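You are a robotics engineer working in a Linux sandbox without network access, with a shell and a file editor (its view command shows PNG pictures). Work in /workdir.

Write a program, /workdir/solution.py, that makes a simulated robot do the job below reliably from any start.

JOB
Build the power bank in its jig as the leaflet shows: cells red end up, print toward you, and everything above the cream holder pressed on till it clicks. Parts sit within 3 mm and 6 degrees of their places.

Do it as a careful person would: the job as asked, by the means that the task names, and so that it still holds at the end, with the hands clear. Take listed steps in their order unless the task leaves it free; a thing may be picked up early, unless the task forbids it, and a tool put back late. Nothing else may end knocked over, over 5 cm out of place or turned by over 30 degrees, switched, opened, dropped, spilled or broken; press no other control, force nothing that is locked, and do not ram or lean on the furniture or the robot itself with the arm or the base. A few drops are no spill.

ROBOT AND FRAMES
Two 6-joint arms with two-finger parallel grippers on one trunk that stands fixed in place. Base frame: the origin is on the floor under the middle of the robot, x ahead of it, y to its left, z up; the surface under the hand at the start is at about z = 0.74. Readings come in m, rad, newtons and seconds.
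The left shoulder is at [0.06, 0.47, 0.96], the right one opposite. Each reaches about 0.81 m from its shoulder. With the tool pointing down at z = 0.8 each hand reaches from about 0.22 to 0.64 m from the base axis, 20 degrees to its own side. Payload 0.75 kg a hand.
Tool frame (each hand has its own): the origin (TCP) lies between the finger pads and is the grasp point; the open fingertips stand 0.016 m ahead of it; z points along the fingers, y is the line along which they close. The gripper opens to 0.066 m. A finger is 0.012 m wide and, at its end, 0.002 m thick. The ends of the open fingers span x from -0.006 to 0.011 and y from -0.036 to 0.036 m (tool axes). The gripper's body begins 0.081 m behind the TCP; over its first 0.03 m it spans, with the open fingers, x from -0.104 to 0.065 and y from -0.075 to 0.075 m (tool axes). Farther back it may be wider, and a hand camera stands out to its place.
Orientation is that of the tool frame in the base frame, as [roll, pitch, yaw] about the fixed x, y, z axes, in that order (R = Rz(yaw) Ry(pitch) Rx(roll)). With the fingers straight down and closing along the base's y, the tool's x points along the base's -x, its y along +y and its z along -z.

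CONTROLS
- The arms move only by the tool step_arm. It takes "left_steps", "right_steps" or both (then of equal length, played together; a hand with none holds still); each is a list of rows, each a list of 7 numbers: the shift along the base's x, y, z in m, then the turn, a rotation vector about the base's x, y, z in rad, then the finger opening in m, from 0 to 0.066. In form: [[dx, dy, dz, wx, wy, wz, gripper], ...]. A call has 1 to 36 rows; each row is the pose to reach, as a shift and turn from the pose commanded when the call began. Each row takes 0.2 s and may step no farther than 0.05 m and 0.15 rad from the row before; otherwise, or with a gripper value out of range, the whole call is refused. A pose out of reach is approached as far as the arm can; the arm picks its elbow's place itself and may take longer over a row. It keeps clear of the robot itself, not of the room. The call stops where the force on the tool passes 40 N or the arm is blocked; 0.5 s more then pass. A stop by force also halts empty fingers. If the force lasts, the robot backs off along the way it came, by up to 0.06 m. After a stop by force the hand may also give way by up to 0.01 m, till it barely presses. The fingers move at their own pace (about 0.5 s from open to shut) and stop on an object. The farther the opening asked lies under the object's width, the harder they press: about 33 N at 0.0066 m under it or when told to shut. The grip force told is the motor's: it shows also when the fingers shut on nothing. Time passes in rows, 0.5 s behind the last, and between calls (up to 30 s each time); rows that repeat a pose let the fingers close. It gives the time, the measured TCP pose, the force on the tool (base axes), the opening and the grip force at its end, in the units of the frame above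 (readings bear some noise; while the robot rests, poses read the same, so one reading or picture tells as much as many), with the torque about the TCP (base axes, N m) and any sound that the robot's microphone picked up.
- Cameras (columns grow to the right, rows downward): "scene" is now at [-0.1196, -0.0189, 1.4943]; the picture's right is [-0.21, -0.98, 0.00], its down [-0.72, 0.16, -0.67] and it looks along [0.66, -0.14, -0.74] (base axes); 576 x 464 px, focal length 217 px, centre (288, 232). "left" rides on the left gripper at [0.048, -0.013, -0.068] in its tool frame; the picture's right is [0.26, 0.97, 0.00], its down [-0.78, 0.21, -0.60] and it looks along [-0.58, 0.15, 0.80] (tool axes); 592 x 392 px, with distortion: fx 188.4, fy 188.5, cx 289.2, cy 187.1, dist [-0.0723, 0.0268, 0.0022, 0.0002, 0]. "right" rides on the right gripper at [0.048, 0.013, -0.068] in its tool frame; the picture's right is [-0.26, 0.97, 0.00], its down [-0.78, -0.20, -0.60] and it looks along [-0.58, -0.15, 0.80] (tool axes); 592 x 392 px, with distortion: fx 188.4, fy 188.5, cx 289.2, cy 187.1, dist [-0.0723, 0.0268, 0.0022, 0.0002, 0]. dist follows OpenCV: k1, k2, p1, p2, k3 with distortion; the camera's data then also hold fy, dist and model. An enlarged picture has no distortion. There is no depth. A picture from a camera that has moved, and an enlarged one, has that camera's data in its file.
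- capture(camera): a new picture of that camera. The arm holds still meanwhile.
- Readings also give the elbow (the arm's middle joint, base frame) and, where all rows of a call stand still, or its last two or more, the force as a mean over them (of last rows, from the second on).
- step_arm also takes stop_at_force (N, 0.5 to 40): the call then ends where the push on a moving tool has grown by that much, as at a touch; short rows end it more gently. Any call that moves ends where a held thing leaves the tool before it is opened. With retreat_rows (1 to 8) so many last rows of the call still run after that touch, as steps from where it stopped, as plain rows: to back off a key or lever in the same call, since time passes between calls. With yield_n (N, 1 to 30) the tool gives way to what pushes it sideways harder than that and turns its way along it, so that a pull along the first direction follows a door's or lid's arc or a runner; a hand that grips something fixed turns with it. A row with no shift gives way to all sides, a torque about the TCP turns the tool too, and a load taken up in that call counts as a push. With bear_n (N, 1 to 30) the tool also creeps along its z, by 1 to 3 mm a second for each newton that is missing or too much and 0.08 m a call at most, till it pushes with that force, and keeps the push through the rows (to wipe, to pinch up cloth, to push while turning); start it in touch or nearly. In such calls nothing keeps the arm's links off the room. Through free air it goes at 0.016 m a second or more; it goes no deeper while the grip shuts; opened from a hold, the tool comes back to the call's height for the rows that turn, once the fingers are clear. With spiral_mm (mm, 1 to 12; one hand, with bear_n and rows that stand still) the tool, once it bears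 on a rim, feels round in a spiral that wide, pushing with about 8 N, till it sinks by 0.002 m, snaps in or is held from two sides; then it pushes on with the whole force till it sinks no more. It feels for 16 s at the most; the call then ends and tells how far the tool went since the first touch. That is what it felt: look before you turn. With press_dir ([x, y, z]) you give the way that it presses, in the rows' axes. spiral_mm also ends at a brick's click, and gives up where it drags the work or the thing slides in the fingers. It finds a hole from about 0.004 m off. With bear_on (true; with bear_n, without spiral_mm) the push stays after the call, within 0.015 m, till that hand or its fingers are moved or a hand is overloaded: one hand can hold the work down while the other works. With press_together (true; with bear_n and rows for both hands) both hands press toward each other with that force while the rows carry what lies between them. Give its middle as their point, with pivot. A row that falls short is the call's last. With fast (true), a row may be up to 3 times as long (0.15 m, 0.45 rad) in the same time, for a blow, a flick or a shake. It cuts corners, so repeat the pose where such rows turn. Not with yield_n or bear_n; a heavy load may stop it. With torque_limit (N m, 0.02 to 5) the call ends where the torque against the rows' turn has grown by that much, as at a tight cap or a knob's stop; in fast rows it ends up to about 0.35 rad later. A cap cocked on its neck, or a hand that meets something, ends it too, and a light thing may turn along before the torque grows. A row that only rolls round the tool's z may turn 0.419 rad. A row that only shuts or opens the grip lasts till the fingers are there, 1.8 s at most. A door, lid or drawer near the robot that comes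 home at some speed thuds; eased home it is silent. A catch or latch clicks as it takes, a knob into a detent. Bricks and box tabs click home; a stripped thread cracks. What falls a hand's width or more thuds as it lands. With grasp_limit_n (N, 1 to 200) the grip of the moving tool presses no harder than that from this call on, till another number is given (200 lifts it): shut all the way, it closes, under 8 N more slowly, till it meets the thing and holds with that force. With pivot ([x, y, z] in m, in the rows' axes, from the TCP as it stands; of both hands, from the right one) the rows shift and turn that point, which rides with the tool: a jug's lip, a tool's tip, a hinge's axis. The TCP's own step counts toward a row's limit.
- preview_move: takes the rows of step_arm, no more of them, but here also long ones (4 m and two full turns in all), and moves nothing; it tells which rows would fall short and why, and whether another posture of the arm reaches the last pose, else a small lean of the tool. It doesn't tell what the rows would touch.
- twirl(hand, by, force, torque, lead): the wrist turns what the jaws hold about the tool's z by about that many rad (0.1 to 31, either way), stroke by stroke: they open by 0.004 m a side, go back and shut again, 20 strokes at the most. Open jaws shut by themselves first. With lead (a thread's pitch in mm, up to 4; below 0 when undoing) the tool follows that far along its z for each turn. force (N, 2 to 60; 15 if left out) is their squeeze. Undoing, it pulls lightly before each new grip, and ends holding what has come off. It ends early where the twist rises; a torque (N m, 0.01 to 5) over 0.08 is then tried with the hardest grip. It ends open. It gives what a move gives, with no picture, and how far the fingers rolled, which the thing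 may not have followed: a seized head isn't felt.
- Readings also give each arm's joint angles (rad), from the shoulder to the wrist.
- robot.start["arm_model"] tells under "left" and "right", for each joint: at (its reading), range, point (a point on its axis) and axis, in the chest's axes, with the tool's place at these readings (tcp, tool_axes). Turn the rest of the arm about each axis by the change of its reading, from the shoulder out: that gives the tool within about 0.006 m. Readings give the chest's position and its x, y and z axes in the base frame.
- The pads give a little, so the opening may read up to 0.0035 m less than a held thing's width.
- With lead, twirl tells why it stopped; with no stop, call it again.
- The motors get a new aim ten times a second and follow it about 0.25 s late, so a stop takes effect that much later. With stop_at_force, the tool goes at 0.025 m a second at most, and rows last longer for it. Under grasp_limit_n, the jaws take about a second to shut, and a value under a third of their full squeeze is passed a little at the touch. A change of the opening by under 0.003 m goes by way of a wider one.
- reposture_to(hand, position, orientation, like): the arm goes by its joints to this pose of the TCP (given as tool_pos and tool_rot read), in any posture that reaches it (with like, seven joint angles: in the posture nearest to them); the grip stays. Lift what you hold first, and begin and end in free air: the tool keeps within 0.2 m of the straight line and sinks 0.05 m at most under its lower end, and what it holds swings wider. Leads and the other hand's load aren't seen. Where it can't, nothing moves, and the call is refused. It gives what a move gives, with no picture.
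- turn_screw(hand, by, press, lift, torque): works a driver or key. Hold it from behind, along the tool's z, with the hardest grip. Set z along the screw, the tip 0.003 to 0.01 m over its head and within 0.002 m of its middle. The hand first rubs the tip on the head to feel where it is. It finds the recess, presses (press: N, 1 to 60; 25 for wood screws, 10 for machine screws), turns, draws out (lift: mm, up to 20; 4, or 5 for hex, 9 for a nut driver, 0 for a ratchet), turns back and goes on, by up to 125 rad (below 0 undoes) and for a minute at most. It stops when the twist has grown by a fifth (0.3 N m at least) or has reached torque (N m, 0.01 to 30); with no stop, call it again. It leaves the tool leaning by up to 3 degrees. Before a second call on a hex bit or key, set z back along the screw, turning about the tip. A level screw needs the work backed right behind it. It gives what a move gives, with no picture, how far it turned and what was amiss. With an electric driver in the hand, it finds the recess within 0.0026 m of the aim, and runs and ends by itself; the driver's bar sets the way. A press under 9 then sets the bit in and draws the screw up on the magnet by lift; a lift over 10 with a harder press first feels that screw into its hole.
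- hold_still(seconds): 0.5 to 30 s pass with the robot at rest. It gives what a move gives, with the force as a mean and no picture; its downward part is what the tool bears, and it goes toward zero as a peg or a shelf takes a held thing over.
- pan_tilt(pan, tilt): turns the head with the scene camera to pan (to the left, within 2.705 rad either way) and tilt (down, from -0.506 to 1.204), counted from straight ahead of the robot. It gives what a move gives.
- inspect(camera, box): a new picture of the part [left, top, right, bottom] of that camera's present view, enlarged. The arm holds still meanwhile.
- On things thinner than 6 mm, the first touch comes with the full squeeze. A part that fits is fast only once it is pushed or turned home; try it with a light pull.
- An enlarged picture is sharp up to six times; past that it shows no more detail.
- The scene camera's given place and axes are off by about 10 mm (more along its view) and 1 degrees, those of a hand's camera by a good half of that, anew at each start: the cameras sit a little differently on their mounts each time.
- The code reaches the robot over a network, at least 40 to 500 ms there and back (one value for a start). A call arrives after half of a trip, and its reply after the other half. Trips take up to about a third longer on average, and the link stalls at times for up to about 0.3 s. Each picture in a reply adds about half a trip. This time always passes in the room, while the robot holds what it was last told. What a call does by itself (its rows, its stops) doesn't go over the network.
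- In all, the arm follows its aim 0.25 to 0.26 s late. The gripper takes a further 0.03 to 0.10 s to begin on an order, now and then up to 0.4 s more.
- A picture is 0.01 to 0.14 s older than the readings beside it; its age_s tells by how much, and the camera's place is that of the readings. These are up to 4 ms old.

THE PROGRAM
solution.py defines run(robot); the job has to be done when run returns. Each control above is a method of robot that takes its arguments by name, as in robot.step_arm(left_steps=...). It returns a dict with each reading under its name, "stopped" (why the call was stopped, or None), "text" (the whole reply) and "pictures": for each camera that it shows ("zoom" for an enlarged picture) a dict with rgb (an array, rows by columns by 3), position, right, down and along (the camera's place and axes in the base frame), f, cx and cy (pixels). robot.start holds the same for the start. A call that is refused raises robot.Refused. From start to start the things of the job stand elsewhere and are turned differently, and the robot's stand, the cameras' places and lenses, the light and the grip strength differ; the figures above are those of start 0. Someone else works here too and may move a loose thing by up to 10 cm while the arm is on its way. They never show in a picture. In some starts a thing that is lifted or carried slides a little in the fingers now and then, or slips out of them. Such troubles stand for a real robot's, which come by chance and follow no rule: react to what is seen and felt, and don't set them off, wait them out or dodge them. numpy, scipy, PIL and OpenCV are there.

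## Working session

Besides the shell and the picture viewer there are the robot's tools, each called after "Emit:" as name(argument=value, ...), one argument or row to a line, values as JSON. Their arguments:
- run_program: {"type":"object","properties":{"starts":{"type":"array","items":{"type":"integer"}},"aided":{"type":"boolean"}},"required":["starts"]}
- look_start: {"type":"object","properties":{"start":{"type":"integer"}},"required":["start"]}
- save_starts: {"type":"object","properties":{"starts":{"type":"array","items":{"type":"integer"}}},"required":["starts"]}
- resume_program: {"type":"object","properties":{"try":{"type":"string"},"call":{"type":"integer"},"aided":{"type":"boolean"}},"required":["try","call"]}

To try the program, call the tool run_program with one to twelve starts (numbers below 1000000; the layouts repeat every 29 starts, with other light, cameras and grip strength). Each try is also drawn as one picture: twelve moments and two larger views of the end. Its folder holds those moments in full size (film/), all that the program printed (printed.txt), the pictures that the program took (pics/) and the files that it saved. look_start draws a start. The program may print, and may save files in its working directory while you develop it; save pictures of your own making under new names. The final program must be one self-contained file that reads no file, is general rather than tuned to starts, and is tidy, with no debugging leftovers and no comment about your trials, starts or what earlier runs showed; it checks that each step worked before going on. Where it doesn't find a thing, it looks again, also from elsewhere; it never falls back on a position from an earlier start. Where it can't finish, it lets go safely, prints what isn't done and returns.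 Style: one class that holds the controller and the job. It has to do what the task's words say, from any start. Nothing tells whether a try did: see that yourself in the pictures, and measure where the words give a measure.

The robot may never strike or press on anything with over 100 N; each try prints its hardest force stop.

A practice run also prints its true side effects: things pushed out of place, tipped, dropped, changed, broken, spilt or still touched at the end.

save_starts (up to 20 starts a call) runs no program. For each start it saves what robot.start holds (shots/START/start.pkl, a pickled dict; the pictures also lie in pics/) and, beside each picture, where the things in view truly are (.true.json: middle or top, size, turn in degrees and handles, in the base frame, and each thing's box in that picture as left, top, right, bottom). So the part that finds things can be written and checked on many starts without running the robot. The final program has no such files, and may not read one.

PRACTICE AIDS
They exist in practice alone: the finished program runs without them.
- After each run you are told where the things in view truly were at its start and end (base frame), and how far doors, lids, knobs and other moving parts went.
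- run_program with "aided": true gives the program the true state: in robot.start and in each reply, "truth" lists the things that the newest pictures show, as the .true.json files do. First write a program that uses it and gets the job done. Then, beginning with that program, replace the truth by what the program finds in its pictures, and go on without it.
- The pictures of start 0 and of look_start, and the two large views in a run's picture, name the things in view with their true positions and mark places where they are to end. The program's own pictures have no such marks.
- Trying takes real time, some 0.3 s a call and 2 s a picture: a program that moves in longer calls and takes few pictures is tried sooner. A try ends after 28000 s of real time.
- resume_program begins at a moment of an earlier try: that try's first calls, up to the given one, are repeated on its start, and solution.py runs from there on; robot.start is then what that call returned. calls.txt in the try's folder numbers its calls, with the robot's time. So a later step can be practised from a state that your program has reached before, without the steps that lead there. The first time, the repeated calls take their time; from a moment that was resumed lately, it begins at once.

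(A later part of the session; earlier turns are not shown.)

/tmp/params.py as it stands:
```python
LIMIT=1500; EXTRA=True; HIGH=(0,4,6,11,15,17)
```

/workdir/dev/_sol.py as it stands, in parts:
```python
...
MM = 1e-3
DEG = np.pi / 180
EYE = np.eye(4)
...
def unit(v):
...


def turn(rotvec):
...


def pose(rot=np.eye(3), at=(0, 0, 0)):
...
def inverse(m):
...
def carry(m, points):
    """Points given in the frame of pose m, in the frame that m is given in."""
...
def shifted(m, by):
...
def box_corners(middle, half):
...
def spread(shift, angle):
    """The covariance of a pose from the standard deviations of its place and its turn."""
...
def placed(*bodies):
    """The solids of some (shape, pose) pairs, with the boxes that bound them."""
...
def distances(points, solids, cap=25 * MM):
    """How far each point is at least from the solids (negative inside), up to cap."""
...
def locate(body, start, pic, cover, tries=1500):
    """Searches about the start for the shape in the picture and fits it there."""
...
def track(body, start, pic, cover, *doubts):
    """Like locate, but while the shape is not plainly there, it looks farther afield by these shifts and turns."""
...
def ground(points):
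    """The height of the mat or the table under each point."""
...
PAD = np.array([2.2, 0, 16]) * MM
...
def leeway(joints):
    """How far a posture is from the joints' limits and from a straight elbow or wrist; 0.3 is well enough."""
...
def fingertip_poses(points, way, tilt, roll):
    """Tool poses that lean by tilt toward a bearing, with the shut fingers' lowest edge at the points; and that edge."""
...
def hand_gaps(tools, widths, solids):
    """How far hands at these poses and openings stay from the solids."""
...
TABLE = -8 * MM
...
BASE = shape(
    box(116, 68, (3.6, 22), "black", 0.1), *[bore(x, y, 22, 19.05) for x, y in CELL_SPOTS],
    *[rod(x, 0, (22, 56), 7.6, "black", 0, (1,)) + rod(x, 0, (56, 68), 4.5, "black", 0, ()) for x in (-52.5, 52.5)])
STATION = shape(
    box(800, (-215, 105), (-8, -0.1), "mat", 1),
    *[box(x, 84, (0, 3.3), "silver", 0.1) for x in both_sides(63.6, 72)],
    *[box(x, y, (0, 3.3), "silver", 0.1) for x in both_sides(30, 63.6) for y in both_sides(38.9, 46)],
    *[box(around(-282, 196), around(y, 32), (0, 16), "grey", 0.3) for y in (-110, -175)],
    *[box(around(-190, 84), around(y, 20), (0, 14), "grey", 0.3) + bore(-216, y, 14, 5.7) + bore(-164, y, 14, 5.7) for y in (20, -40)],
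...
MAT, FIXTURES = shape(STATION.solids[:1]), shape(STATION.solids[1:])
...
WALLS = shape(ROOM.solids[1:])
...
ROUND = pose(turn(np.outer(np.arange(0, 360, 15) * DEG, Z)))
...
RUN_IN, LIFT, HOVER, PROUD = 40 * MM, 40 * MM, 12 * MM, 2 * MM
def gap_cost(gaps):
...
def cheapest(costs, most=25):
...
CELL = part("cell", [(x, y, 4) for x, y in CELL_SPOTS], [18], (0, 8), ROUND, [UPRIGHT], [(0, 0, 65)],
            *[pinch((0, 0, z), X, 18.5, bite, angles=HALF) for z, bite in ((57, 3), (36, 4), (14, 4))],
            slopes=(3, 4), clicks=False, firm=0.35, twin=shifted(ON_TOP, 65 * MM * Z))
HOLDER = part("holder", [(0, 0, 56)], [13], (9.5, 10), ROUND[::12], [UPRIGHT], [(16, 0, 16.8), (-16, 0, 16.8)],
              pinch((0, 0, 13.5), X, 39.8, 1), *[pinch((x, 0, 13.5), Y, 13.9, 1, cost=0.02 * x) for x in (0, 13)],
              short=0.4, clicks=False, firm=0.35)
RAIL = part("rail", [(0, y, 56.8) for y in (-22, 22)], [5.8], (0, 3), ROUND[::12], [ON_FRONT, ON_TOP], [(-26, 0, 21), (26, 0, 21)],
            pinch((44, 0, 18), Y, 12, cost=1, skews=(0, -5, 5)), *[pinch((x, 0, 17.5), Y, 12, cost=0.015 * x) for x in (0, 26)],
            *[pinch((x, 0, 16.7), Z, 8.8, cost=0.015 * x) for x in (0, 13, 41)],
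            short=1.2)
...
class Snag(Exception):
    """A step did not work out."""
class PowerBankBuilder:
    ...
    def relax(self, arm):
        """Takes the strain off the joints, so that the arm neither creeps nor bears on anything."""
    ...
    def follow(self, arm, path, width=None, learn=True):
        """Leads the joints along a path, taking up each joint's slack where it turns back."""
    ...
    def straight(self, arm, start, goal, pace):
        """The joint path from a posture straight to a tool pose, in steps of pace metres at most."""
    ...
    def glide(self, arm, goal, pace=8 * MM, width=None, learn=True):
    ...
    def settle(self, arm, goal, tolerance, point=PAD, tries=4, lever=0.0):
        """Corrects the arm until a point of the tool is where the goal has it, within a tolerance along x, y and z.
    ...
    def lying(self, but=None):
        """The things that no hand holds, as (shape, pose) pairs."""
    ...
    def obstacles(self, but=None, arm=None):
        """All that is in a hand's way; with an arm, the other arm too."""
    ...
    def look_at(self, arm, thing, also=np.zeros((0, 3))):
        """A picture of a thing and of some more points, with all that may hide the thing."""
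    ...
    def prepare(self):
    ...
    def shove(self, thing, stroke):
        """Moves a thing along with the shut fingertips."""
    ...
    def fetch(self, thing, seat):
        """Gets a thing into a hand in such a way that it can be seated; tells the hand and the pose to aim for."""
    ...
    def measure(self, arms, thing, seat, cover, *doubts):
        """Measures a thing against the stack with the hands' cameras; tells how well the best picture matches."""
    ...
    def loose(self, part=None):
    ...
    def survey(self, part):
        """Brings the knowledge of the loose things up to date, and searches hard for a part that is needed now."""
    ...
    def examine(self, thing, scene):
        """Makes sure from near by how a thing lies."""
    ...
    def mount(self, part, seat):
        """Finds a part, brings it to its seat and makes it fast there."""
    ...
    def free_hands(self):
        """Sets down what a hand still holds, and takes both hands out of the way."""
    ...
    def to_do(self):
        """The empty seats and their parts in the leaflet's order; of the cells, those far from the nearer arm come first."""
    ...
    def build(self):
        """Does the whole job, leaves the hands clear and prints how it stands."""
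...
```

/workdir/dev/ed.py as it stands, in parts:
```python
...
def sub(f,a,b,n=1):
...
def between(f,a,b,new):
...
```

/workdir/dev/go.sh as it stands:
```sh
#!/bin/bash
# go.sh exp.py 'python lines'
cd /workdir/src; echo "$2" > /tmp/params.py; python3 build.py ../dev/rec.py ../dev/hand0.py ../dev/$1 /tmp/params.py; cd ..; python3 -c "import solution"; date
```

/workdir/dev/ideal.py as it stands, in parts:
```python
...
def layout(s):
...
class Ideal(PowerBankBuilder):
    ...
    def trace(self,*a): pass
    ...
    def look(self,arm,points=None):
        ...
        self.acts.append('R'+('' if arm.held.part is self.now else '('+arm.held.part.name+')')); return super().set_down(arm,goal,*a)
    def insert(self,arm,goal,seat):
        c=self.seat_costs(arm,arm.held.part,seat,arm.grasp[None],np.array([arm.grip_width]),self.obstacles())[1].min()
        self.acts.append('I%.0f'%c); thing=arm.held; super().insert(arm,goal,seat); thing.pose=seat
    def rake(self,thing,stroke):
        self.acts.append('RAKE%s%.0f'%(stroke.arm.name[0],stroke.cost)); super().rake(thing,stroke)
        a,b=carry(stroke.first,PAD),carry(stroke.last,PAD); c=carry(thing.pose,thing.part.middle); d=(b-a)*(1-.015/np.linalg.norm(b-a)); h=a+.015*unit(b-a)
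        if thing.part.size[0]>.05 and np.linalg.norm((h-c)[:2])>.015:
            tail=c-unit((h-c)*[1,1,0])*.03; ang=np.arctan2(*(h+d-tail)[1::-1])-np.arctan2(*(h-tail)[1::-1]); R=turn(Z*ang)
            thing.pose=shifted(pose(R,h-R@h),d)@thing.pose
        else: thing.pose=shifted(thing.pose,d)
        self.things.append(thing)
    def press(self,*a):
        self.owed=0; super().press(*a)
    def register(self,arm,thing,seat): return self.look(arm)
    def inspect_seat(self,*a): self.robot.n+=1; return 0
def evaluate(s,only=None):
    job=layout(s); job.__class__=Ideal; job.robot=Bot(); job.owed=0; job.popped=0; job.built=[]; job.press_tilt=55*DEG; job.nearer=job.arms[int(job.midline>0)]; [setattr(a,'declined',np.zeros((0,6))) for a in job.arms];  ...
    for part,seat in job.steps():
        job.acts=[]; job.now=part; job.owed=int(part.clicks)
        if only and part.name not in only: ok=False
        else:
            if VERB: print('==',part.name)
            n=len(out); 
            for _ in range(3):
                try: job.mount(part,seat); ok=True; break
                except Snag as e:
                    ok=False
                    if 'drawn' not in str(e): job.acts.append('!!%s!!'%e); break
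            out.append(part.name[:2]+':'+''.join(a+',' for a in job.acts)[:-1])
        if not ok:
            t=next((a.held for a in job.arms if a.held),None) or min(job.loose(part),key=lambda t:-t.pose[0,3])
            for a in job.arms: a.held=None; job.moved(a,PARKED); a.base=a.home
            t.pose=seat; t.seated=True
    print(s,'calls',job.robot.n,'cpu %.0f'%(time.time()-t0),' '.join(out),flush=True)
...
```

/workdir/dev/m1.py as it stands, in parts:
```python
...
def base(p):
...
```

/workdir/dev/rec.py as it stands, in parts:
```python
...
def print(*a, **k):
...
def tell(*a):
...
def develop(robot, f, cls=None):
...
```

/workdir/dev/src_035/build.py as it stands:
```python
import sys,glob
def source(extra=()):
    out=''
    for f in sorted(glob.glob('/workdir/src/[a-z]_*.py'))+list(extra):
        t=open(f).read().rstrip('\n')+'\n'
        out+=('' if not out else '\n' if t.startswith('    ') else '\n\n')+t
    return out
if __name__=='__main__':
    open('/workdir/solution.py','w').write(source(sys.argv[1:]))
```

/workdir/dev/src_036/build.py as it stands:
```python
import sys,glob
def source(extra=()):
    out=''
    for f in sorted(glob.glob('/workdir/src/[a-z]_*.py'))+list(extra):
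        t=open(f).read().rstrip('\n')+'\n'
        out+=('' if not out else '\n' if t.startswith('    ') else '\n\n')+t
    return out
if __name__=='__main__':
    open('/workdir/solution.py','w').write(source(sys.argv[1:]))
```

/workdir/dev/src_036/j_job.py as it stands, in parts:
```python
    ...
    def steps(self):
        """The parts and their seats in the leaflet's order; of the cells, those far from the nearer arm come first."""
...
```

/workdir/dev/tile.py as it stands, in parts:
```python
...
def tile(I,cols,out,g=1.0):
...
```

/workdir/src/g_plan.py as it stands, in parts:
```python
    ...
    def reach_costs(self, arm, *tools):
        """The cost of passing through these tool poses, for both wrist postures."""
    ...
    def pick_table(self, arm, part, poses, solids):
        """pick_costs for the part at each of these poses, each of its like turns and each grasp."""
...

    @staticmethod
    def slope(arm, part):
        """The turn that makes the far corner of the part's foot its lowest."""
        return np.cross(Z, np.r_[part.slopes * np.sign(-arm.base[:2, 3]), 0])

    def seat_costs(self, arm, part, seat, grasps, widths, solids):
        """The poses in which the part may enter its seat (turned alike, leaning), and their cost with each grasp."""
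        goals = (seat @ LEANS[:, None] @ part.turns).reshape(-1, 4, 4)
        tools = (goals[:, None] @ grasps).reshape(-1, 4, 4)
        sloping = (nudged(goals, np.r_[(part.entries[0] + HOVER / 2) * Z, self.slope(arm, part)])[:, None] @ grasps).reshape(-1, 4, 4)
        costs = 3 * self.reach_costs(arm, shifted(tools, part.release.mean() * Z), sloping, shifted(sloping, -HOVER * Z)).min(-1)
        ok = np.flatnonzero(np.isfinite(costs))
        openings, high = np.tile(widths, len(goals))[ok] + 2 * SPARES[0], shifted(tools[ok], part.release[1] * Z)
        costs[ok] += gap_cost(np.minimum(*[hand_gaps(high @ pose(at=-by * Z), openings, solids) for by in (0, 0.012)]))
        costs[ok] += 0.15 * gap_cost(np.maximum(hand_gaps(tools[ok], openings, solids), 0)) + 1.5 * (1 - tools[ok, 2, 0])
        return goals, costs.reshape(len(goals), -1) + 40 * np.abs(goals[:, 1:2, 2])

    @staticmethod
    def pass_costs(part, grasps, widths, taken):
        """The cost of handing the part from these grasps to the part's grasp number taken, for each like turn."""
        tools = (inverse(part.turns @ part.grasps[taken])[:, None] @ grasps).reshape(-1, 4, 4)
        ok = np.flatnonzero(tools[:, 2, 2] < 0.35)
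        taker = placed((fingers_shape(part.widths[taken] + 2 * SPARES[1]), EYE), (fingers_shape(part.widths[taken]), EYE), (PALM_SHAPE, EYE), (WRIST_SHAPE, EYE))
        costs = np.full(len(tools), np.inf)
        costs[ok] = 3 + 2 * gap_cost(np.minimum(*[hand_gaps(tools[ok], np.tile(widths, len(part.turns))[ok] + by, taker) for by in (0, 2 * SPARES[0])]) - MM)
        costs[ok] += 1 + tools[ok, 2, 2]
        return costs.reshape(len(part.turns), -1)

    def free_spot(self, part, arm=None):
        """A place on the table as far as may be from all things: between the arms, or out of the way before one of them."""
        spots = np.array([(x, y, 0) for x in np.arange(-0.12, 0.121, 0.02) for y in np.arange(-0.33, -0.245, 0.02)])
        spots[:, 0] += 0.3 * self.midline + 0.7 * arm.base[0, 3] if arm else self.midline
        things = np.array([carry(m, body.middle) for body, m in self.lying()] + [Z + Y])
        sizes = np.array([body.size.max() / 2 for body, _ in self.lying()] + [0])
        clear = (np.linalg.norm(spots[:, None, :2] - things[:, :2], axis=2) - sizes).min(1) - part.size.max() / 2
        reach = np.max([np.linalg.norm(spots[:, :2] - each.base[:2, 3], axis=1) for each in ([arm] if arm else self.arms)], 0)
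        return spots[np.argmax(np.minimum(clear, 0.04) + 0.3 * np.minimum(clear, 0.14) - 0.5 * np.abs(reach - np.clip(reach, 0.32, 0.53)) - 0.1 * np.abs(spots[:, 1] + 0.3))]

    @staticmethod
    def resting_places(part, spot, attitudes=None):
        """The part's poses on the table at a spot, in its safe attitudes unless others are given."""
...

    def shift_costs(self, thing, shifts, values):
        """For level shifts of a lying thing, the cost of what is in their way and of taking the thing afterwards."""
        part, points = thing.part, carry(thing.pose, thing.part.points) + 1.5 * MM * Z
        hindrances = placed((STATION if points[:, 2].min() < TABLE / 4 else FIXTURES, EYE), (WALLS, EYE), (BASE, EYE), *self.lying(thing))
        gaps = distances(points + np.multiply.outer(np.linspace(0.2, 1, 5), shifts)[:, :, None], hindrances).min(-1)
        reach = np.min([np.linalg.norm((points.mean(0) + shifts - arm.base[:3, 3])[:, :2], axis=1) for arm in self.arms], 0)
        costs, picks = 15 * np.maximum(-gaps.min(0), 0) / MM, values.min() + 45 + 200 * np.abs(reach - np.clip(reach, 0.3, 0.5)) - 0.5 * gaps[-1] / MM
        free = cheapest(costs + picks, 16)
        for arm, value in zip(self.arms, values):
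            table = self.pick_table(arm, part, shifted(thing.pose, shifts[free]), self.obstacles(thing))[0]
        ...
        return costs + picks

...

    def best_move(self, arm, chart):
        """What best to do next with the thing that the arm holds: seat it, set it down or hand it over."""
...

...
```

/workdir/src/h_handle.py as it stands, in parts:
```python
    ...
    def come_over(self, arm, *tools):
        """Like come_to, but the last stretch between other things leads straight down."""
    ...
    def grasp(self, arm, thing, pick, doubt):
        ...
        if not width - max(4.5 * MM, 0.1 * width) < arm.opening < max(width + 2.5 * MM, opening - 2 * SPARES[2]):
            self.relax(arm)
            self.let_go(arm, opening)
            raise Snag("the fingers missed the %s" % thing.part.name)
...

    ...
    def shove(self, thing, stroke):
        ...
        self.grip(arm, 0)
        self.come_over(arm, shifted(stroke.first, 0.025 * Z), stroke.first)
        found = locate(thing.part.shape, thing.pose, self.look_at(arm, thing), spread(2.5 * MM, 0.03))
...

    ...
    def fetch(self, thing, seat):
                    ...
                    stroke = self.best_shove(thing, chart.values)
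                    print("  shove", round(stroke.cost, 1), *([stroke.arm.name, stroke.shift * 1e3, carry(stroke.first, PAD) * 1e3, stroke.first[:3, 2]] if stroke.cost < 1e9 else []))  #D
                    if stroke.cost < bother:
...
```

View /workdir/pics/b.png

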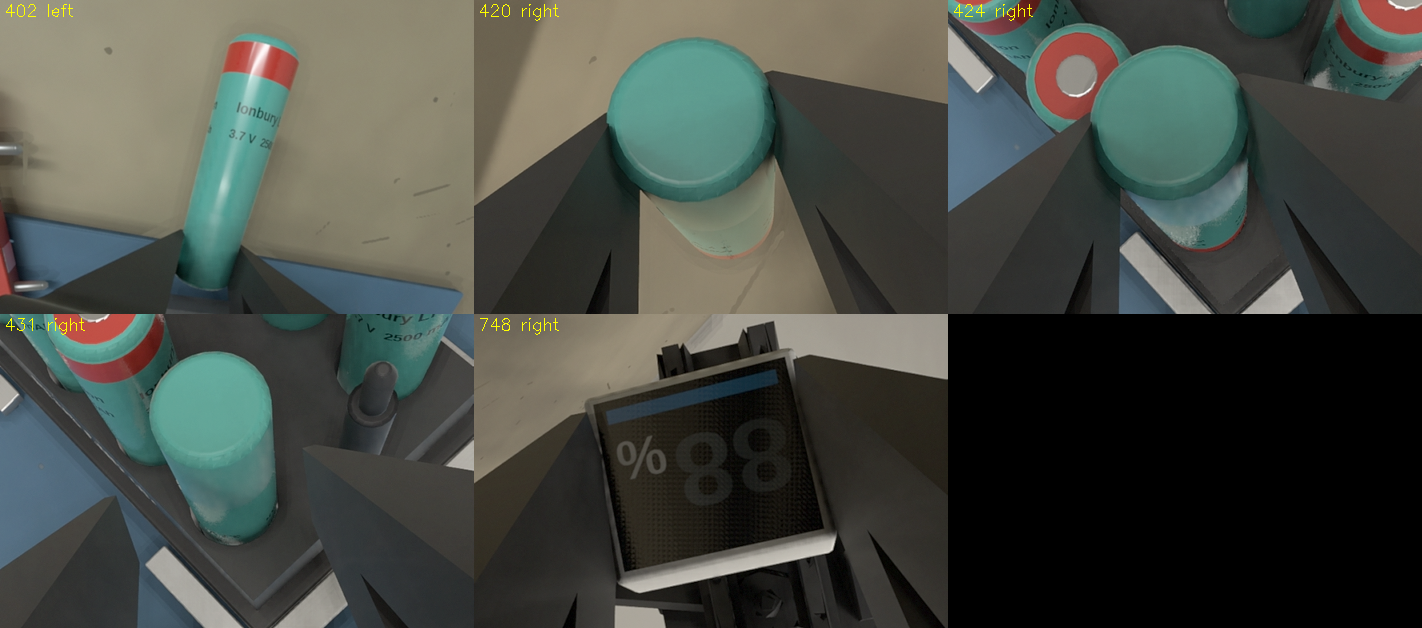

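View /workdir/pics/a.png

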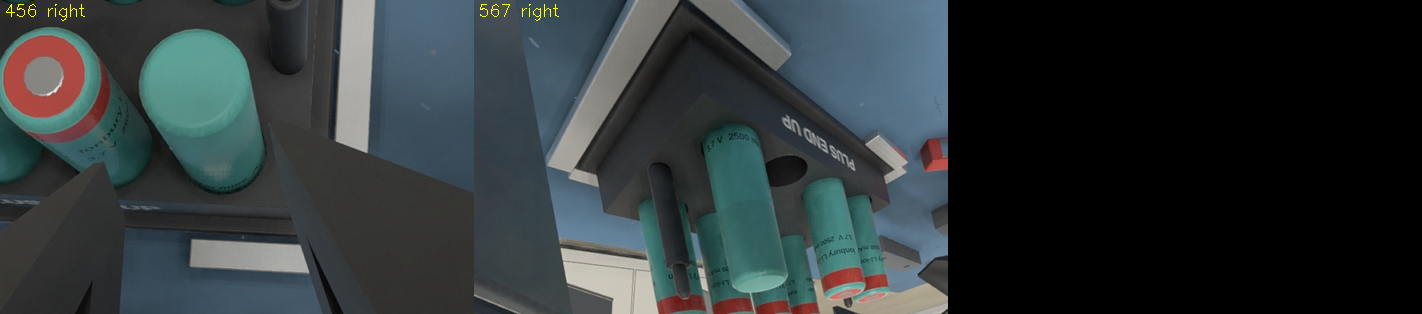

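```bash
cd /workdir/dev; cat > x11.py <<'EOF'
class Full(Dev):
    report = []
    def try_step(self):
        part, seat = self.to_do()[0]; n = self.robot.n
        if n > LIMIT: raise Snag('call limit')
        print('==', part.name, (seat[:3, 3] * 1e3).round(), 'call', n, 'real %.0f' % (time.time() - self.robot.t0), 'owed', self.owed, 'try', self.mishaps)
        ok = super().try_step()
        self.report.append('%s%s:%d' % (part.name[:2], '' if ok else '!', self.robot.n - n))
        return ok
def exp(job):
    try: job.build()
    finally: tell(' '.join(job.report), 'owed', job.owed, 'left', len(job.to_do()))
    job.look(None, box_corners((0, 0, .05), (.08, .05, .06)))
def run(robot): develop(robot, exp, Full)
EOF
python3 - <<'EOF'
s=open('/workdir/dev/ideal.py').read()
a=s.index('    def rake('); b=s.index('    def press(')
s=s[:a]+'''    def shove(self,thing,stroke):
        self.acts.append('SHOVE%s%.0f%s'%(stroke.arm.name[0],stroke.cost,(stroke.shift[:2]*1e3).round())); super().shove(thing,stroke)
        p=carry(thing.pose,thing.part.points); thing.pose=shifted(thing.pose,Z*(ground(p)-p[:,2]).max())
'''+s[b:]
s=s.replace("self.owed=0; super().press(*a)","self.fast=self.due; super().press(*a)")
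s=s.replace("def insert(self,arm,goal,seat):\n","def insert(self,arm,goal):\n        seat=goal\n").replace("super().insert(arm,goal,seat); thing.pose=seat","super().insert(arm,goal); thing.pose=pose(thing.pose[:3,:3].round(),goal[:3,3]) if thing.part.turns is not ROUND else pose(at=goal[:3,3])")
s=s.replace("job.owed=0; job.popped=0;","job.__dict__.pop('owed',0); job.due=job.fast=job.mishaps=job.fumbles=0; job.popped=0;")
s=s.replace("for part,seat in job.steps():","for part,seat in job.to_do():").replace("job.owed=int(part.clicks)","job.due=job.fast=0")
s=s.replace("try: job.mount(part,seat)","try: job.due=job.fast=0; job.mount(part,seat)").replace("'drawn' not in","'shoved' not in").replace("for _ in range(3):\n                try","for _ in range(5):\n                try")
s=s.replace("def register(self,arm,thing,seat): return self.look(arm)","def register(self,arm,thing,seat): return self.look(arm)\n    def measure(self,*a): return 1")
open('/workdir/dev/ideal.py','w').write(s)
EOF
(time ./py ideal.py -v rail 11 | grep -E "shove|pick|calls|Error|line" ) 2>&1 | cut -c1-220 & (./py ideal.py -v rail 17 | grep -E "shove|pick|calls|Error|line") 2>&1 | cut -c1-220; wait
```

```text
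  pick 9.5 left [-42.59  -0.    16.59] 0.012
  pick 47.0 left [ 1.41  1.58 16.6 ] 0.0088
  shove 90.2 left [-80.   0.   0.] [-218.2    92.18    8.36] [ 0.14  0.69 -0.71]
11 calls 133 cpu 14 ra:Pl,Tr,I2 ra:Pl47~45,Tr15,I10

real	0m15.789s
user	0m13.588s
sys	0m1.979s
  pick 6.3 left [ 1.41  0.   16.09] 0.012
  pick inf
  shove 104.3 left [-12.5   21.65   0.  ] [-101.69  -11.86    7.13] [ 0.28  0.65 -0.71]
  pick inf
  shove 108.3 left [ 21.65 -12.5    0.  ] [-127.74   31.88   15.46] [ 0.4   0.58 -0.71]
  pick inf
  shove 108.4 left [-21.65  12.5    0.  ] [-82.05   3.12   5.41] [ 0.44  0.55 -0.71]
  pick inf
  shove 108.3 left [ 21.65 -12.5    0.  ] [-127.74   31.88   15.46] [ 0.4   0.58 -0.71]
  pick inf
  shove 108.4 left [-21.65  12.5    0.  ] [-82.05   3.12   5.41] [ 0.44  0.55 -0.71]
17 calls 163 cpu 36 ra:Pl,Tr,I2 ra:SHOVEl104[-12.  22.],SHOVEl108[ 22. -13.],SHOVEl108[-22.  12.],SHOVEl108[ 22. -13.],SHOVEl108[-22.  12.]
```

```bash
cd /workdir/dev; cat > /tmp/top.py <<'EOF'
from ideal import *
def top(job,extra=(),lo=(-.42,-.25),hi=(.15,.16),k=1500):
    im=np.full((int((hi[1]-lo[1])*k),int((hi[0]-lo[0])*k),3),255,np.uint8)
    P=lambda p:np.c_[(p[:,0]-lo[0])*k,(hi[1]-p[:,1])*k].astype(np.int32)
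    for b,m,c in [(STATION,EYE,(150,150,150)),(WALLS,EYE,(0,0,0))]+[(t.part.shape,t.pose,(0,0,255) if t.part is RAIL else (0,150,0)) for t in job.things]+list(extra):
        for s in b.solids: cv2.polylines(im,[cv2.convexHull(P(carry(m,s.corners)))],True,c,1)
    return im
if __name__=='__main__':
    ims=[]
    for s in (11,17):
        job=layout(s); job.things=[t for t in job.things if t.part not in (CELL,HOLDER)]
        for t in job.things:
            if t.part is RAIL: print(s,(t.pose[:3]*[1,1,1,1e3]).round(2).tolist())
        ims.append(top(job))
    tile(ims,2,'/workdir/pics/a.png')
EOF
PYTHONPATH=/tmp ./py /tmp/top.py
```

```text
Traceback (most recent call last):
  File "/tmp/top.py", line 1, in <module>
    from ideal import *
  File "/workdir/dev/ideal.py", line 2, in <module>
    from sv import *
  File "/workdir/dev/sv.py", line 1, in <module>
    from vw import *
  File "/workdir/dev/vw.py", line 1, in <module>
    from sol import *
  File "/workdir/dev/sol.py", line 4, in <module>
    from _sol import *
  File "/workdir/dev/_sol.py", line 5, in <module>
    import cv2
ModuleNotFoundError: No module named 'cv2'
```

View /workdir/pics/a.png

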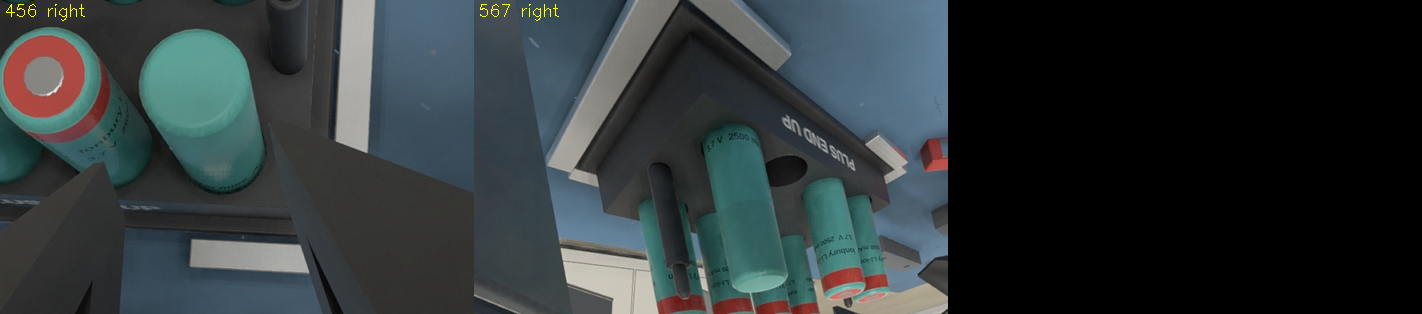

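```bash
cd /workdir/dev; cp /tmp/top.py top.py; ./py top.py
```

```text
11 [[1.0, -0.01, 0.01, -190.9], [0.01, 1.0, -0.07, -37.64], [-0.01, 0.07, 1.0, 1.37]]
11 [[0.96, -0.01, -0.26, -206.31], [-0.26, -0.03, -0.96, 89.86], [-0.0, 1.0, -0.03, 5.69]]
17 [[0.85, -0.52, 0.03, -246.77], [0.52, 0.85, -0.07, -254.71], [0.01, 0.08, 1.0, -8.03]]
17 [[-0.52, -0.28, 0.8, -140.66], [0.85, -0.18, 0.49, 29.94], [0.01, 0.94, 0.34, 1.64]]
```

View /workdir/pics/a.png

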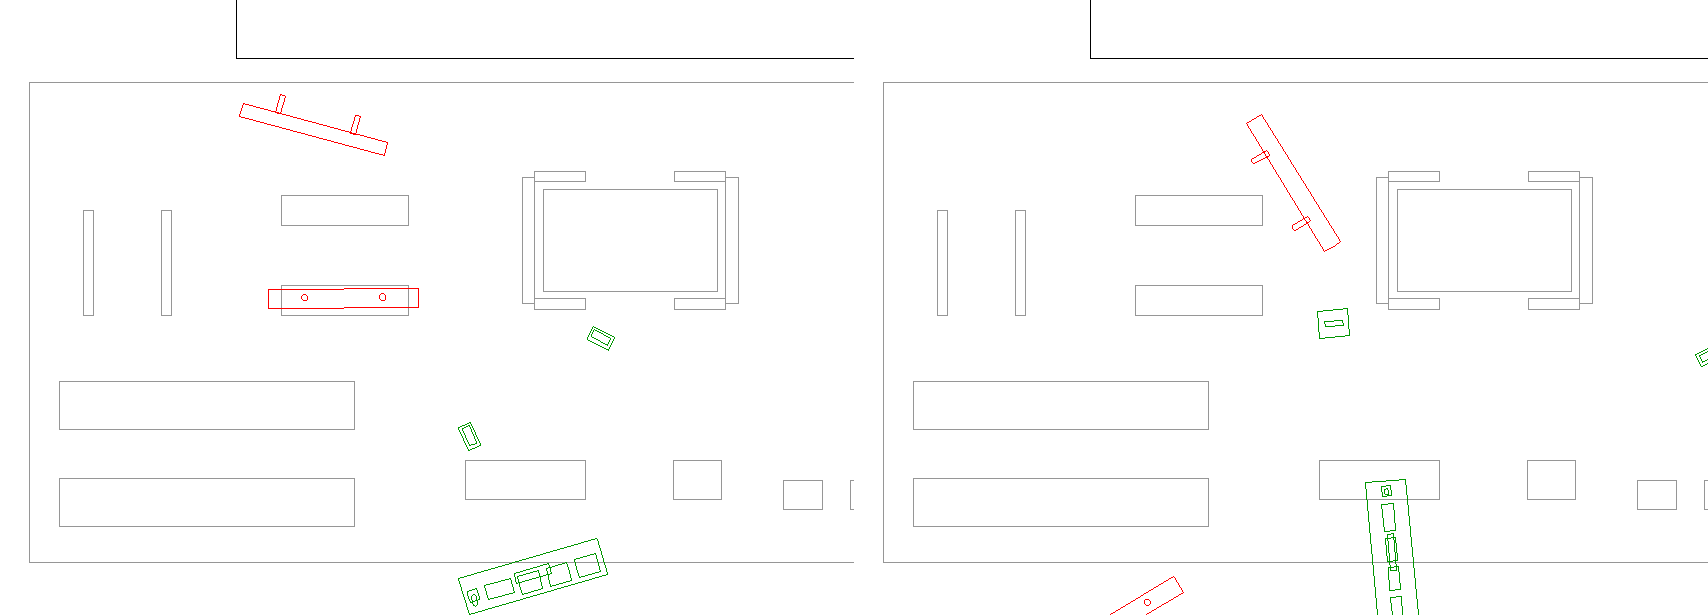

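```bash
cat > /tmp/e.py <<'EOF'
import sys; sys.path.insert(0,'/workdir/dev')
from ed import *
f='g_plan.py'
between(f,'    def shift_costs(','    def best_move(','''    @staticmethod
    def shoves(thing):
        """The ways in which a lying thing can be shoved, straight or round by one end: its poses along each, and the track of the point that is pushed."""
        part, shares = thing.part, np.linspace(0, 1, 6)
        middle, length = carry(thing.pose, part.middle), thing.pose[:3, part.size.argmax()] * [1, 1, 0] * part.size.max()
        ways = [(pose(at=np.outer(shares, far * way)), middle) for way in ROUND[::2, :3, 0] for far in (0.025, 0.05, 0.08)]
        for end in (length, -length) * int(np.linalg.norm(length) > 0.05):
            pivot = pose(at=middle - 0.23 * end)
            ways += [(pivot @ pose(turn(np.outer(shares, angle * DEG * Z))) @ inverse(pivot), middle + 0.42 * end) for angle in (-55, -40, -25, 25, 40, 55)]
        return np.array([moves @ thing.pose for moves, _ in ways]), np.array([carry(moves, point) for moves, point in ways])

    def shove_costs(self, thing, paths, values):
        """The cost of what is in the way of these paths of a thing, and of taking it at their ends or else shoving it on."""
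        part, ends = thing.part, paths[:, -1]
        points = carry(paths[:, 1:], part.points) + 1.5 * MM * Z
        hindrances = placed((STATION if points[..., 2].min() < TABLE / 4 else FIXTURES, EYE), (WALLS, EYE), (BASE, EYE), *self.lying(thing))
        gaps = distances(points, hindrances).min(-1)
        outward = np.array([(carry(ends, part.middle) - arm.base[:3, 3]) * [1, 1, 0] for arm in self.arms])
        reach, across = np.linalg.norm(outward, axis=2), np.abs(np.cross(unit(outward), ends[:, :3, part.size.argmax()])[..., 2])
        later = values.min() + 30 + (np.abs(reach - np.clip(reach, 0.3, 0.55)) * (100 + 100 * across)).min(0) - 0.2 * gaps[:, -1] / MM
        costs = 8 * np.maximum(-gaps.min(1), 0) / MM
        free = cheapest(costs + later, 30000 // (len(part.turns) * len(part.grasps)))
        for arm, value in zip(self.arms, values):
            later[free] = np.minimum(later[free], (self.pick_table(arm, part, ends[free], self.obstacles(thing))[0].min(1) + value).min(1))
        return costs + later

    def best_stroke(self, arm, thing, track):
        """The tool poses with which the shut fingertips push a thing along a track, or drag it where they can't get behind it."""
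        way, points, best = unit(track[1] - track[0]), carry(thing.pose, thing.part.points), Record(cost=np.inf)
        others, solids, behind = self.obstacles(thing), self.obstacles(), track[0] - np.outer(np.arange(0, 0.1, MM), way)
        low, high = points[:, 2].min(), points[:, 2].max()
        inside = distances(behind + np.linspace(low - track[0, 2], high - track[0, 2], 8)[:, None, None] * Z, placed((thing.part.shape, thing.pose))).min(0) < MM
        back, tilt, bearing, roll = np.mgrid[-6:19:6, 15:66:5, -45:46:15, 0:360:90].reshape(4, -1)
        starts = (behind[np.flatnonzero(inside).max(initial=0)] - np.outer(back * MM, way)) * [1, 1, 0] + (low + 4 * MM) * Z
        tools = fingertip_poses(starts, np.arctan2(*(starts - arm.base[:3, 3]).T[1::-1]) + bearing * DEG, tilt * DEG, roll * DEG)[0]
        costs = self.reach_costs(arm, shifted(tools, (high - low + 0.01) * Z), tools, shifted(tools, track[-1] - track[0])).min(-1) + 0.03 * tilt + 4 * (back < 0)
        rises = np.arange(0, high - low + 2 * MM, 2 * MM)
        for i in cheapest(costs, 300):
            if costs[i] < best.cost:
                free = np.minimum.accumulate(hand_gaps(shifted(tools[i], np.outer(rises[::-1], Z)), 0, solids) > 0)
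                rise = rises[-free.sum()]
                path = shifted(tools[i], np.vstack([np.zeros(3), track - track[0] + max(back[i], 0) * MM * way]) + rise * Z)
                cost = costs[i] + 0.5 * gap_cost(hand_gaps(path, 0, others).min()) + 8 * rise / rises[-1]
                if free.any() and cost < best.cost:
                    best = Record(cost=cost, arm=arm, path=path, sink=min(rise, 9 * MM))
        return best

    def best_shove(self, thing, values):
        """The best stroke by which a thing gets to where it is easier to take."""
        paths, tracks = self.shoves(thing)
        costs, best = self.shove_costs(thing, paths, values) + self.random.uniform(0, 2 * self.mishaps, len(paths)), Record(cost=np.inf)
        for i in cheapest(costs):
            for arm in self.arms:
                if costs[i] < best.cost:
                    stroke = self.best_stroke(arm, thing, tracks[i])
                    print("     ", i, round(costs[i], 1), round(stroke.cost, 1), (tracks[i, -1] - tracks[i, 0]) * 1e3)  #D
                    stroke.cost, stroke.end = stroke.cost + costs[i], paths[i, -1]
                    best = min(best, stroke, key=lambda each: each.cost)
        return best

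''')
f='h_handle.py'
between(f,'        self.come_over(arm, shifted(stroke.first','        self.relax(arm)\n        self.rise(arm, LIFT)','''        self.come_over(arm, shifted(stroke.path[0], 0.025 * Z), stroke.path[0], stroke.path[-1])
        found = locate(thing.part.shape, thing.pose, self.look_at(arm, thing), spread(2.5 * MM, 0.03))
        path = shifted(stroke.path, (carry(found.pose, thing.part.middle) - carry(thing.pose, thing.part.middle)) * [1, 1, 0])
        self.trace("shove", found, thing.pose)  #D
        self.glide(arm, shifted(path[0], 3 * MM * Z), 4 * MM)
        self.settle(arm, shifted(path[0], 3 * MM * Z), 1.5 * MM)
        thing.pose, joints = stroke.end, [arm.joints]
        for tool in shifted(path, -stroke.sink * Z):
            joints.extend(self.straight(arm, joints[-1], tool, 4 * MM))
        if leeway(np.array(joints)).min() > 0:
            self.follow(arm, joints[1:], learn=False)
        self.trace("shoved", None, path[-1], self.tool(arm))  #D
''')
sub(f,'*([stroke.arm.name, stroke.shift * 1e3, carry(stroke.first, PAD) * 1e3, stroke.first[:3, 2]]','*([stroke.arm.name, carry(stroke.path[[0, -1]], PAD).ravel() * 1e3, stroke.path[0, :3, 2], stroke.sink]')
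EOF
cd /workdir/dev; ./py /tmp/e.py; sed -i 's/(stroke.shift\[:2\]\*1e3).round()/(offset(thing.pose,stroke.end)[[0,1,5]]*[1e3,1e3,57]).round()/' ideal.py
(time ./py ideal.py -v rail 11 | grep -E "shove|pick|calls|Error|line|^      " |grep -v " inf \[") 2>&1 | cut -c1-220 > /tmp/o1 & (./py ideal.py -v rail 17 | grep -E "shove|pick|calls|Error|line|^      "|grep -v " inf \[") 2>&1 | cut -c1-220 >/tmp/o2; wait; cat /tmp/o1 /tmp/o2
```

```text
  pick 9.5 left [-42.59  -0.    16.59] 0.012
  pick 47.0 left [ 1.41  1.58 16.6 ] 0.0088
      46 21.8 3.4 [  3.64 -44.31   0.  ]
  shove 25.2 left [-246.67  103.8     6.18 -245.38   47.72    6.18] [ 0.26  0.59 -0.77] 0.002
  pick 18.6 left [-40.    -1.73  16.7 ] 0.0088
11 calls 150 cpu 13 ra:Pl,Tr,I2 ra:SHOVEl25[ -6. -16.  40.],Pl19,Tr15,I10

real	0m15.039s
user	0m12.080s
sys	0m2.648s
  pick 6.3 left [ 1.41  0.   16.09] 0.012
  pick inf
      44 24.0 5.0 [-26.59  -9.19   0.  ]
  shove 29.0 left [ -92.22   10.89   11.13 -124.06   -1.21   11.13] [ 0.43  0.56 -0.71] 0.004
  pick 21.4 left [-40.    -1.73  16.7 ] 0.0088
17 calls 150 cpu 13 ra:Pl,Tr,I2 ra:SHOVEl29[-11.   1. -25.],Pl21,Tr,I6
```

```bash
cd /workdir/dev; cat > x12.py <<'EOF'
START = int(os.getcwd().split('start')[-1]) if 'start' in os.getcwd() else -1
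def exp(job):
    job.prepare()
    tell('cell', job.try_step())
    scene = job.survey(RAIL)
    far = max(job.loose(RAIL), key=lambda t: t.pose[1, 3] if START in (11, 17) else t.pose[2, 2] < .5)
    at = far.pose[:3, 3]
    for k in range(4):
        try:
            scene = job.survey(RAIL) if k else scene
            thing = min(job.loose(RAIL), key=lambda t: np.linalg.norm(t.pose[:3, 3] - at))
            job.examine(thing, scene)
            tell('rail at', (carry(thing.pose, RAIL.middle) * 1e3).round(), 'yaw %.0f tilt %.0f' % (np.arctan2(*thing.pose[1::-1, 0]) / DEG, np.arccos(thing.pose[2, 2]) / DEG), job.robot.n)
            job.fumbles = 5 * (START not in (11, 17) and k == 0)
            job.fetch(thing, RAIL.seats[0]); tell('fetched', job.robot.n)
            break
        except Snag as e:
            tell(e, (carry(thing.pose, RAIL.middle) * 1e3).round(), 'yaw %.0f' % (np.arctan2(*thing.pose[1::-1, 0]) / DEG)); job.free_hands()
def run(robot): develop(robot, exp)
EOF
./go.sh x12.py ""
```

```text
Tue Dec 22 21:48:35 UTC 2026
```

Emit:
run_program(
  starts=[11,17,3],
)

```text
start 11: the program ran to its end; ended at 331 s after 191 calls; force stops 0; side effects: none; picture: runs/037_start11/film.png
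truly, at the start (base frame, m): teal battery cell middle [0.448, 0.295, 0.78], turned 90.0 degrees; teal battery cell middle [0.448, 0.243, 0.78], turned 130.0 degrees; teal battery cell middle [0.448, 0.191, 0.78], turned 170.0 degrees; teal battery cell middle [0.335, -0.028, 0.772], turned 149.0 degrees; teal battery cell middle [0.63, 0.394, 0.772], turned -65.0 degrees; teal battery cell middle [0.538, 0.229, 0.78], turned 67.0 degrees; teal battery cell middle [0.513, 0.191, 0.78], turned -30.0 degrees; teal battery cell middle [0.513, 0.139, 0.78], turned 10.0 degrees; cream cell holder middle [0.608, 0.27, 0.763], turned -90.0 degrees; red contact rail middle [0.583, 0.125, 0.76], turned -90.0 degrees; red contact rail middle [0.701, 0.142, 0.754], turned -106.0 degrees; green charge board middle [0.395, -0.001, 0.752], turned 106.0 degrees; white charge display middle [0.39, -0.437, 0.749], turned 169.0 degrees; grey case shell middle [0.53, -0.437, 0.792], turned 89.0 degrees; black case lid middle [0.707, -0.383, 0.759], turned 126.0 degrees; orange button cap middle [0.418, -0.361, 0.755], turned -10.0 degrees
truly, at the end (base frame, m): teal battery cell middle [0.448, 0.295, 0.78], turned 90.0 degrees; teal battery cell middle [0.448, 0.243, 0.78], turned 130.0 degrees; teal battery cell middle [0.448, 0.191, 0.78], turned 170.0 degrees; teal battery cell middle [0.645, -0.026, 0.784], turned 94.0 degrees; teal battery cell middle [0.63, 0.394, 0.772], turned -65.0 degrees; teal battery cell middle [0.538, 0.229, 0.78], turned 67.0 degrees; teal battery cell middle [0.513, 0.191, 0.78], turned -30.0 degrees; teal battery cell middle [0.513, 0.139, 0.78], turned 10.0 degrees; cream cell holder middle [0.294, 0.208, 0.748], turned 30.0 degrees; red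 contact rail middle [0.583, 0.125, 0.76], turned -90.0 degrees; red contact rail middle [0.676, 0.093, 0.758], turned -91.0 degrees; green charge board middle [0.395, -0.001, 0.752], turned 106.0 degrees; white charge display middle [0.39, -0.437, 0.749], turned 169.0 degrees; grey case shell middle [0.53, -0.437, 0.792], turned 89.0 degrees; black case lid middle [0.707, -0.383, 0.759], turned 126.0 degrees; orange button cap middle [0.418, -0.361, 0.755], turned -10.0 degrees
cell True
rail at [-208.   79.    6.] yaw -16 tilt 92 105
the rail was hard to take and has been shoved aside [-207.   63.    6.] yaw 24
rail at [-214.   51.   11.] yaw 166 tilt 170 143
the rail was hard to take and has been shoved aside [-215.   41.   11.] yaw -169
rail at [-217.   36.   10.] yaw -0 tilt 178 162
the fingers missed the rail [-216.   37.   10.] yaw 0
rail at [-216.   37.   10.] yaw -0 tilt 177 184
the rail is not where it was [-216.   37.   10.] yaw -0
calls 191 pics 72 real 314 s cpu 106

start 17: the program ran to its end; ended at 346 s after 188 calls; force stops 0; side effects: bank rail is still touched; picture: runs/037_start17/film.png
truly, at the start (base frame, m): teal battery cell middle [0.448, 0.295, 0.78], turned 90.0 degrees; teal battery cell middle [0.448, 0.243, 0.78], turned 130.0 degrees; teal battery cell middle [0.448, 0.191, 0.78], turned 170.0 degrees; teal battery cell middle [0.41, 0.068, 0.78], turned -114.0 degrees; teal battery cell middle [0.548, 0.32, 0.78], turned -112.0 degrees; teal battery cell middle [0.635, 0.208, 0.78], turned -69.0 degrees; teal battery cell middle [0.684, 0.168, 0.78], turned -71.0 degrees; teal battery cell middle [0.549, 0.128, 0.78], turned -121.0 degrees; cream cell holder middle [0.628, 0.309, 0.762], turned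 -103.0 degrees; red contact rail middle [0.367, 0.181, 0.75], turned 122.0 degrees; red contact rail middle [0.656, 0.068, 0.754], turned 31.0 degrees; green charge board middle [0.414, -0.004, 0.761], turned 5.0 degrees; white charge display middle [0.568, 0.035, 0.756], turned 95.0 degrees; grey case shell middle [0.388, -0.341, 0.79], turned 64.0 degrees; black case lid middle [0.608, -0.43, 0.759], turned 63.0 degrees; white dust plug middle [0.351, -0.154, 0.75], turned 117.0 degrees
truly, at the end (base frame, m): teal battery cell middle [0.448, 0.295, 0.78], turned 90.0 degrees; teal battery cell middle [0.448, 0.243, 0.78], turned 130.0 degrees; teal battery cell middle [0.448, 0.191, 0.78], turned 170.0 degrees; teal battery cell middle [0.645, -0.026, 0.784], turned -78.0 degrees; teal battery cell middle [0.548, 0.32, 0.78], turned -112.0 degrees; teal battery cell middle [0.635, 0.208, 0.78], turned -69.0 degrees; teal battery cell middle [0.684, 0.168, 0.78], turned -71.0 degrees; teal battery cell middle [0.374, 0.45, 0.772], turned 22.0 degrees; cream cell holder middle [0.628, 0.309, 0.762], turned -103.0 degrees; red contact rail middle [0.367, 0.181, 0.75], turned 122.0 degrees; red contact rail middle [0.314, -0.013, 0.868], turned -117.0 degrees; green charge board middle [0.414, -0.004, 0.761], turned 5.0 degrees; grey case shell middle [0.388, -0.341, 0.79], turned 64.0 degrees; black case lid middle [0.608, -0.43, 0.759], turned 62.0 degrees; blue work board middle [0.568, -0.065, 0.752], turned -90.0 degrees; black cell tray middle [0.623, -0.065, 0.781], turned -90.0 degrees
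cell True
rail at [-133.   32.    7.] yaw 121 tilt 91 111
the rail was hard to take and has been shoved aside [-148.   29.    7.] yaw 81
rail at [-120.   34.   12.] yaw 90 tilt 178 152
fetched 182
calls 182 pics 69 real 294 s cpu 75

start 3: the program ran to its end; ended at 335 s after 155 calls; force stops 0; side effects: none; picture: runs/037_start3/film.png
truly, at the start (base frame, m): teal battery cell middle [0.491, 0.349, 0.772], turned 113.0 degrees; teal battery cell middle [0.448, 0.243, 0.78], turned 130.0 degrees; teal battery cell middle [0.385, 0.272, 0.772], turned 67.0 degrees; teal battery cell middle [0.362, 0.106, 0.772], turned -93.0 degrees; teal battery cell middle [0.549, 0.263, 0.78], turned 97.0 degrees; teal battery cell middle [0.513, 0.243, 0.78], turned -70.0 degrees; teal battery cell middle [0.513, 0.191, 0.78], turned -30.0 degrees; teal battery cell middle [0.534, 0.093, 0.78], turned -49.0 degrees; cream cell holder middle [0.608, 0.27, 0.763], turned -90.0 degrees; red contact rail middle [0.706, -0.143, 0.754], turned -73.0 degrees; red contact rail middle [0.513, -0.003, 0.754], turned 99.0 degrees; green charge board middle [0.384, -0.081, 0.753], turned -179.0 degrees; white charge display middle [0.535, -0.376, 0.756], turned 94.0 degrees; grey case shell middle [0.546, -0.214, 0.792], turned 28.0 degrees; black case lid middle [0.533, -0.494, 0.756], turned -89.0 degrees; orange button cap middle [0.377, -0.17, 0.747], turned -121.0 degrees
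truly, at the end (base frame, m): teal battery cell middle [0.491, 0.349, 0.772], turned 113.0 degrees; teal battery cell middle [0.448, 0.243, 0.78], turned 130.0 degrees; teal battery cell middle [0.385, 0.272, 0.772], turned 67.0 degrees; teal battery cell middle [0.645, -0.026, 0.784], turned -146.0 degrees; teal battery cell middle [0.549, 0.263, 0.78], turned 97.0 degrees; teal battery cell middle [0.513, 0.243, 0.78], turned -70.0 degrees; teal battery cell middle [0.513, 0.191, 0.78], turned -30.0 degrees; teal battery cell middle [0.534, 0.093, 0.78], turned -50.0 degrees; cream cell holder middle [0.608, 0.27, 0.763], turned -90.0 degrees; red contact rail middle [0.706, -0.143, 0.754], turned -73.0 degrees; red contact rail middle [0.513, -0.003, 0.754], turned 99.0 degrees; green charge board middle [0.384, -0.081, 0.753], turned -179.0 degrees; white charge display middle [0.535, -0.376, 0.756], turned 94.0 degrees; grey case shell middle [0.546, -0.214, 0.792], turned 28.0 degrees; black case lid middle [0.533, -0.494, 0.756], turned -89.0 degrees; orange button cap middle [0.377, -0.17, 0.747], turned -121.0 degrees
cell True
rail at [79. 83.  6.] yaw 17 tilt 92 124
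there is no way to take the rail [79. 83.  6.] yaw 17
rail at [78. 83.  6.] yaw 17 tilt 93 132
there is no way to take the rail [78. 83.  6.] yaw 17
rail at [78. 83.  6.] yaw 17 tilt 93 141
there is no way to take the rail [78. 83.  6.] yaw 17
rail at [79. 83.  6.] yaw 17 tilt 92 149
there is no way to take the rail [79. 83.  6.] yaw 17
calls 153 pics 63 real 319 s cpu 125
```

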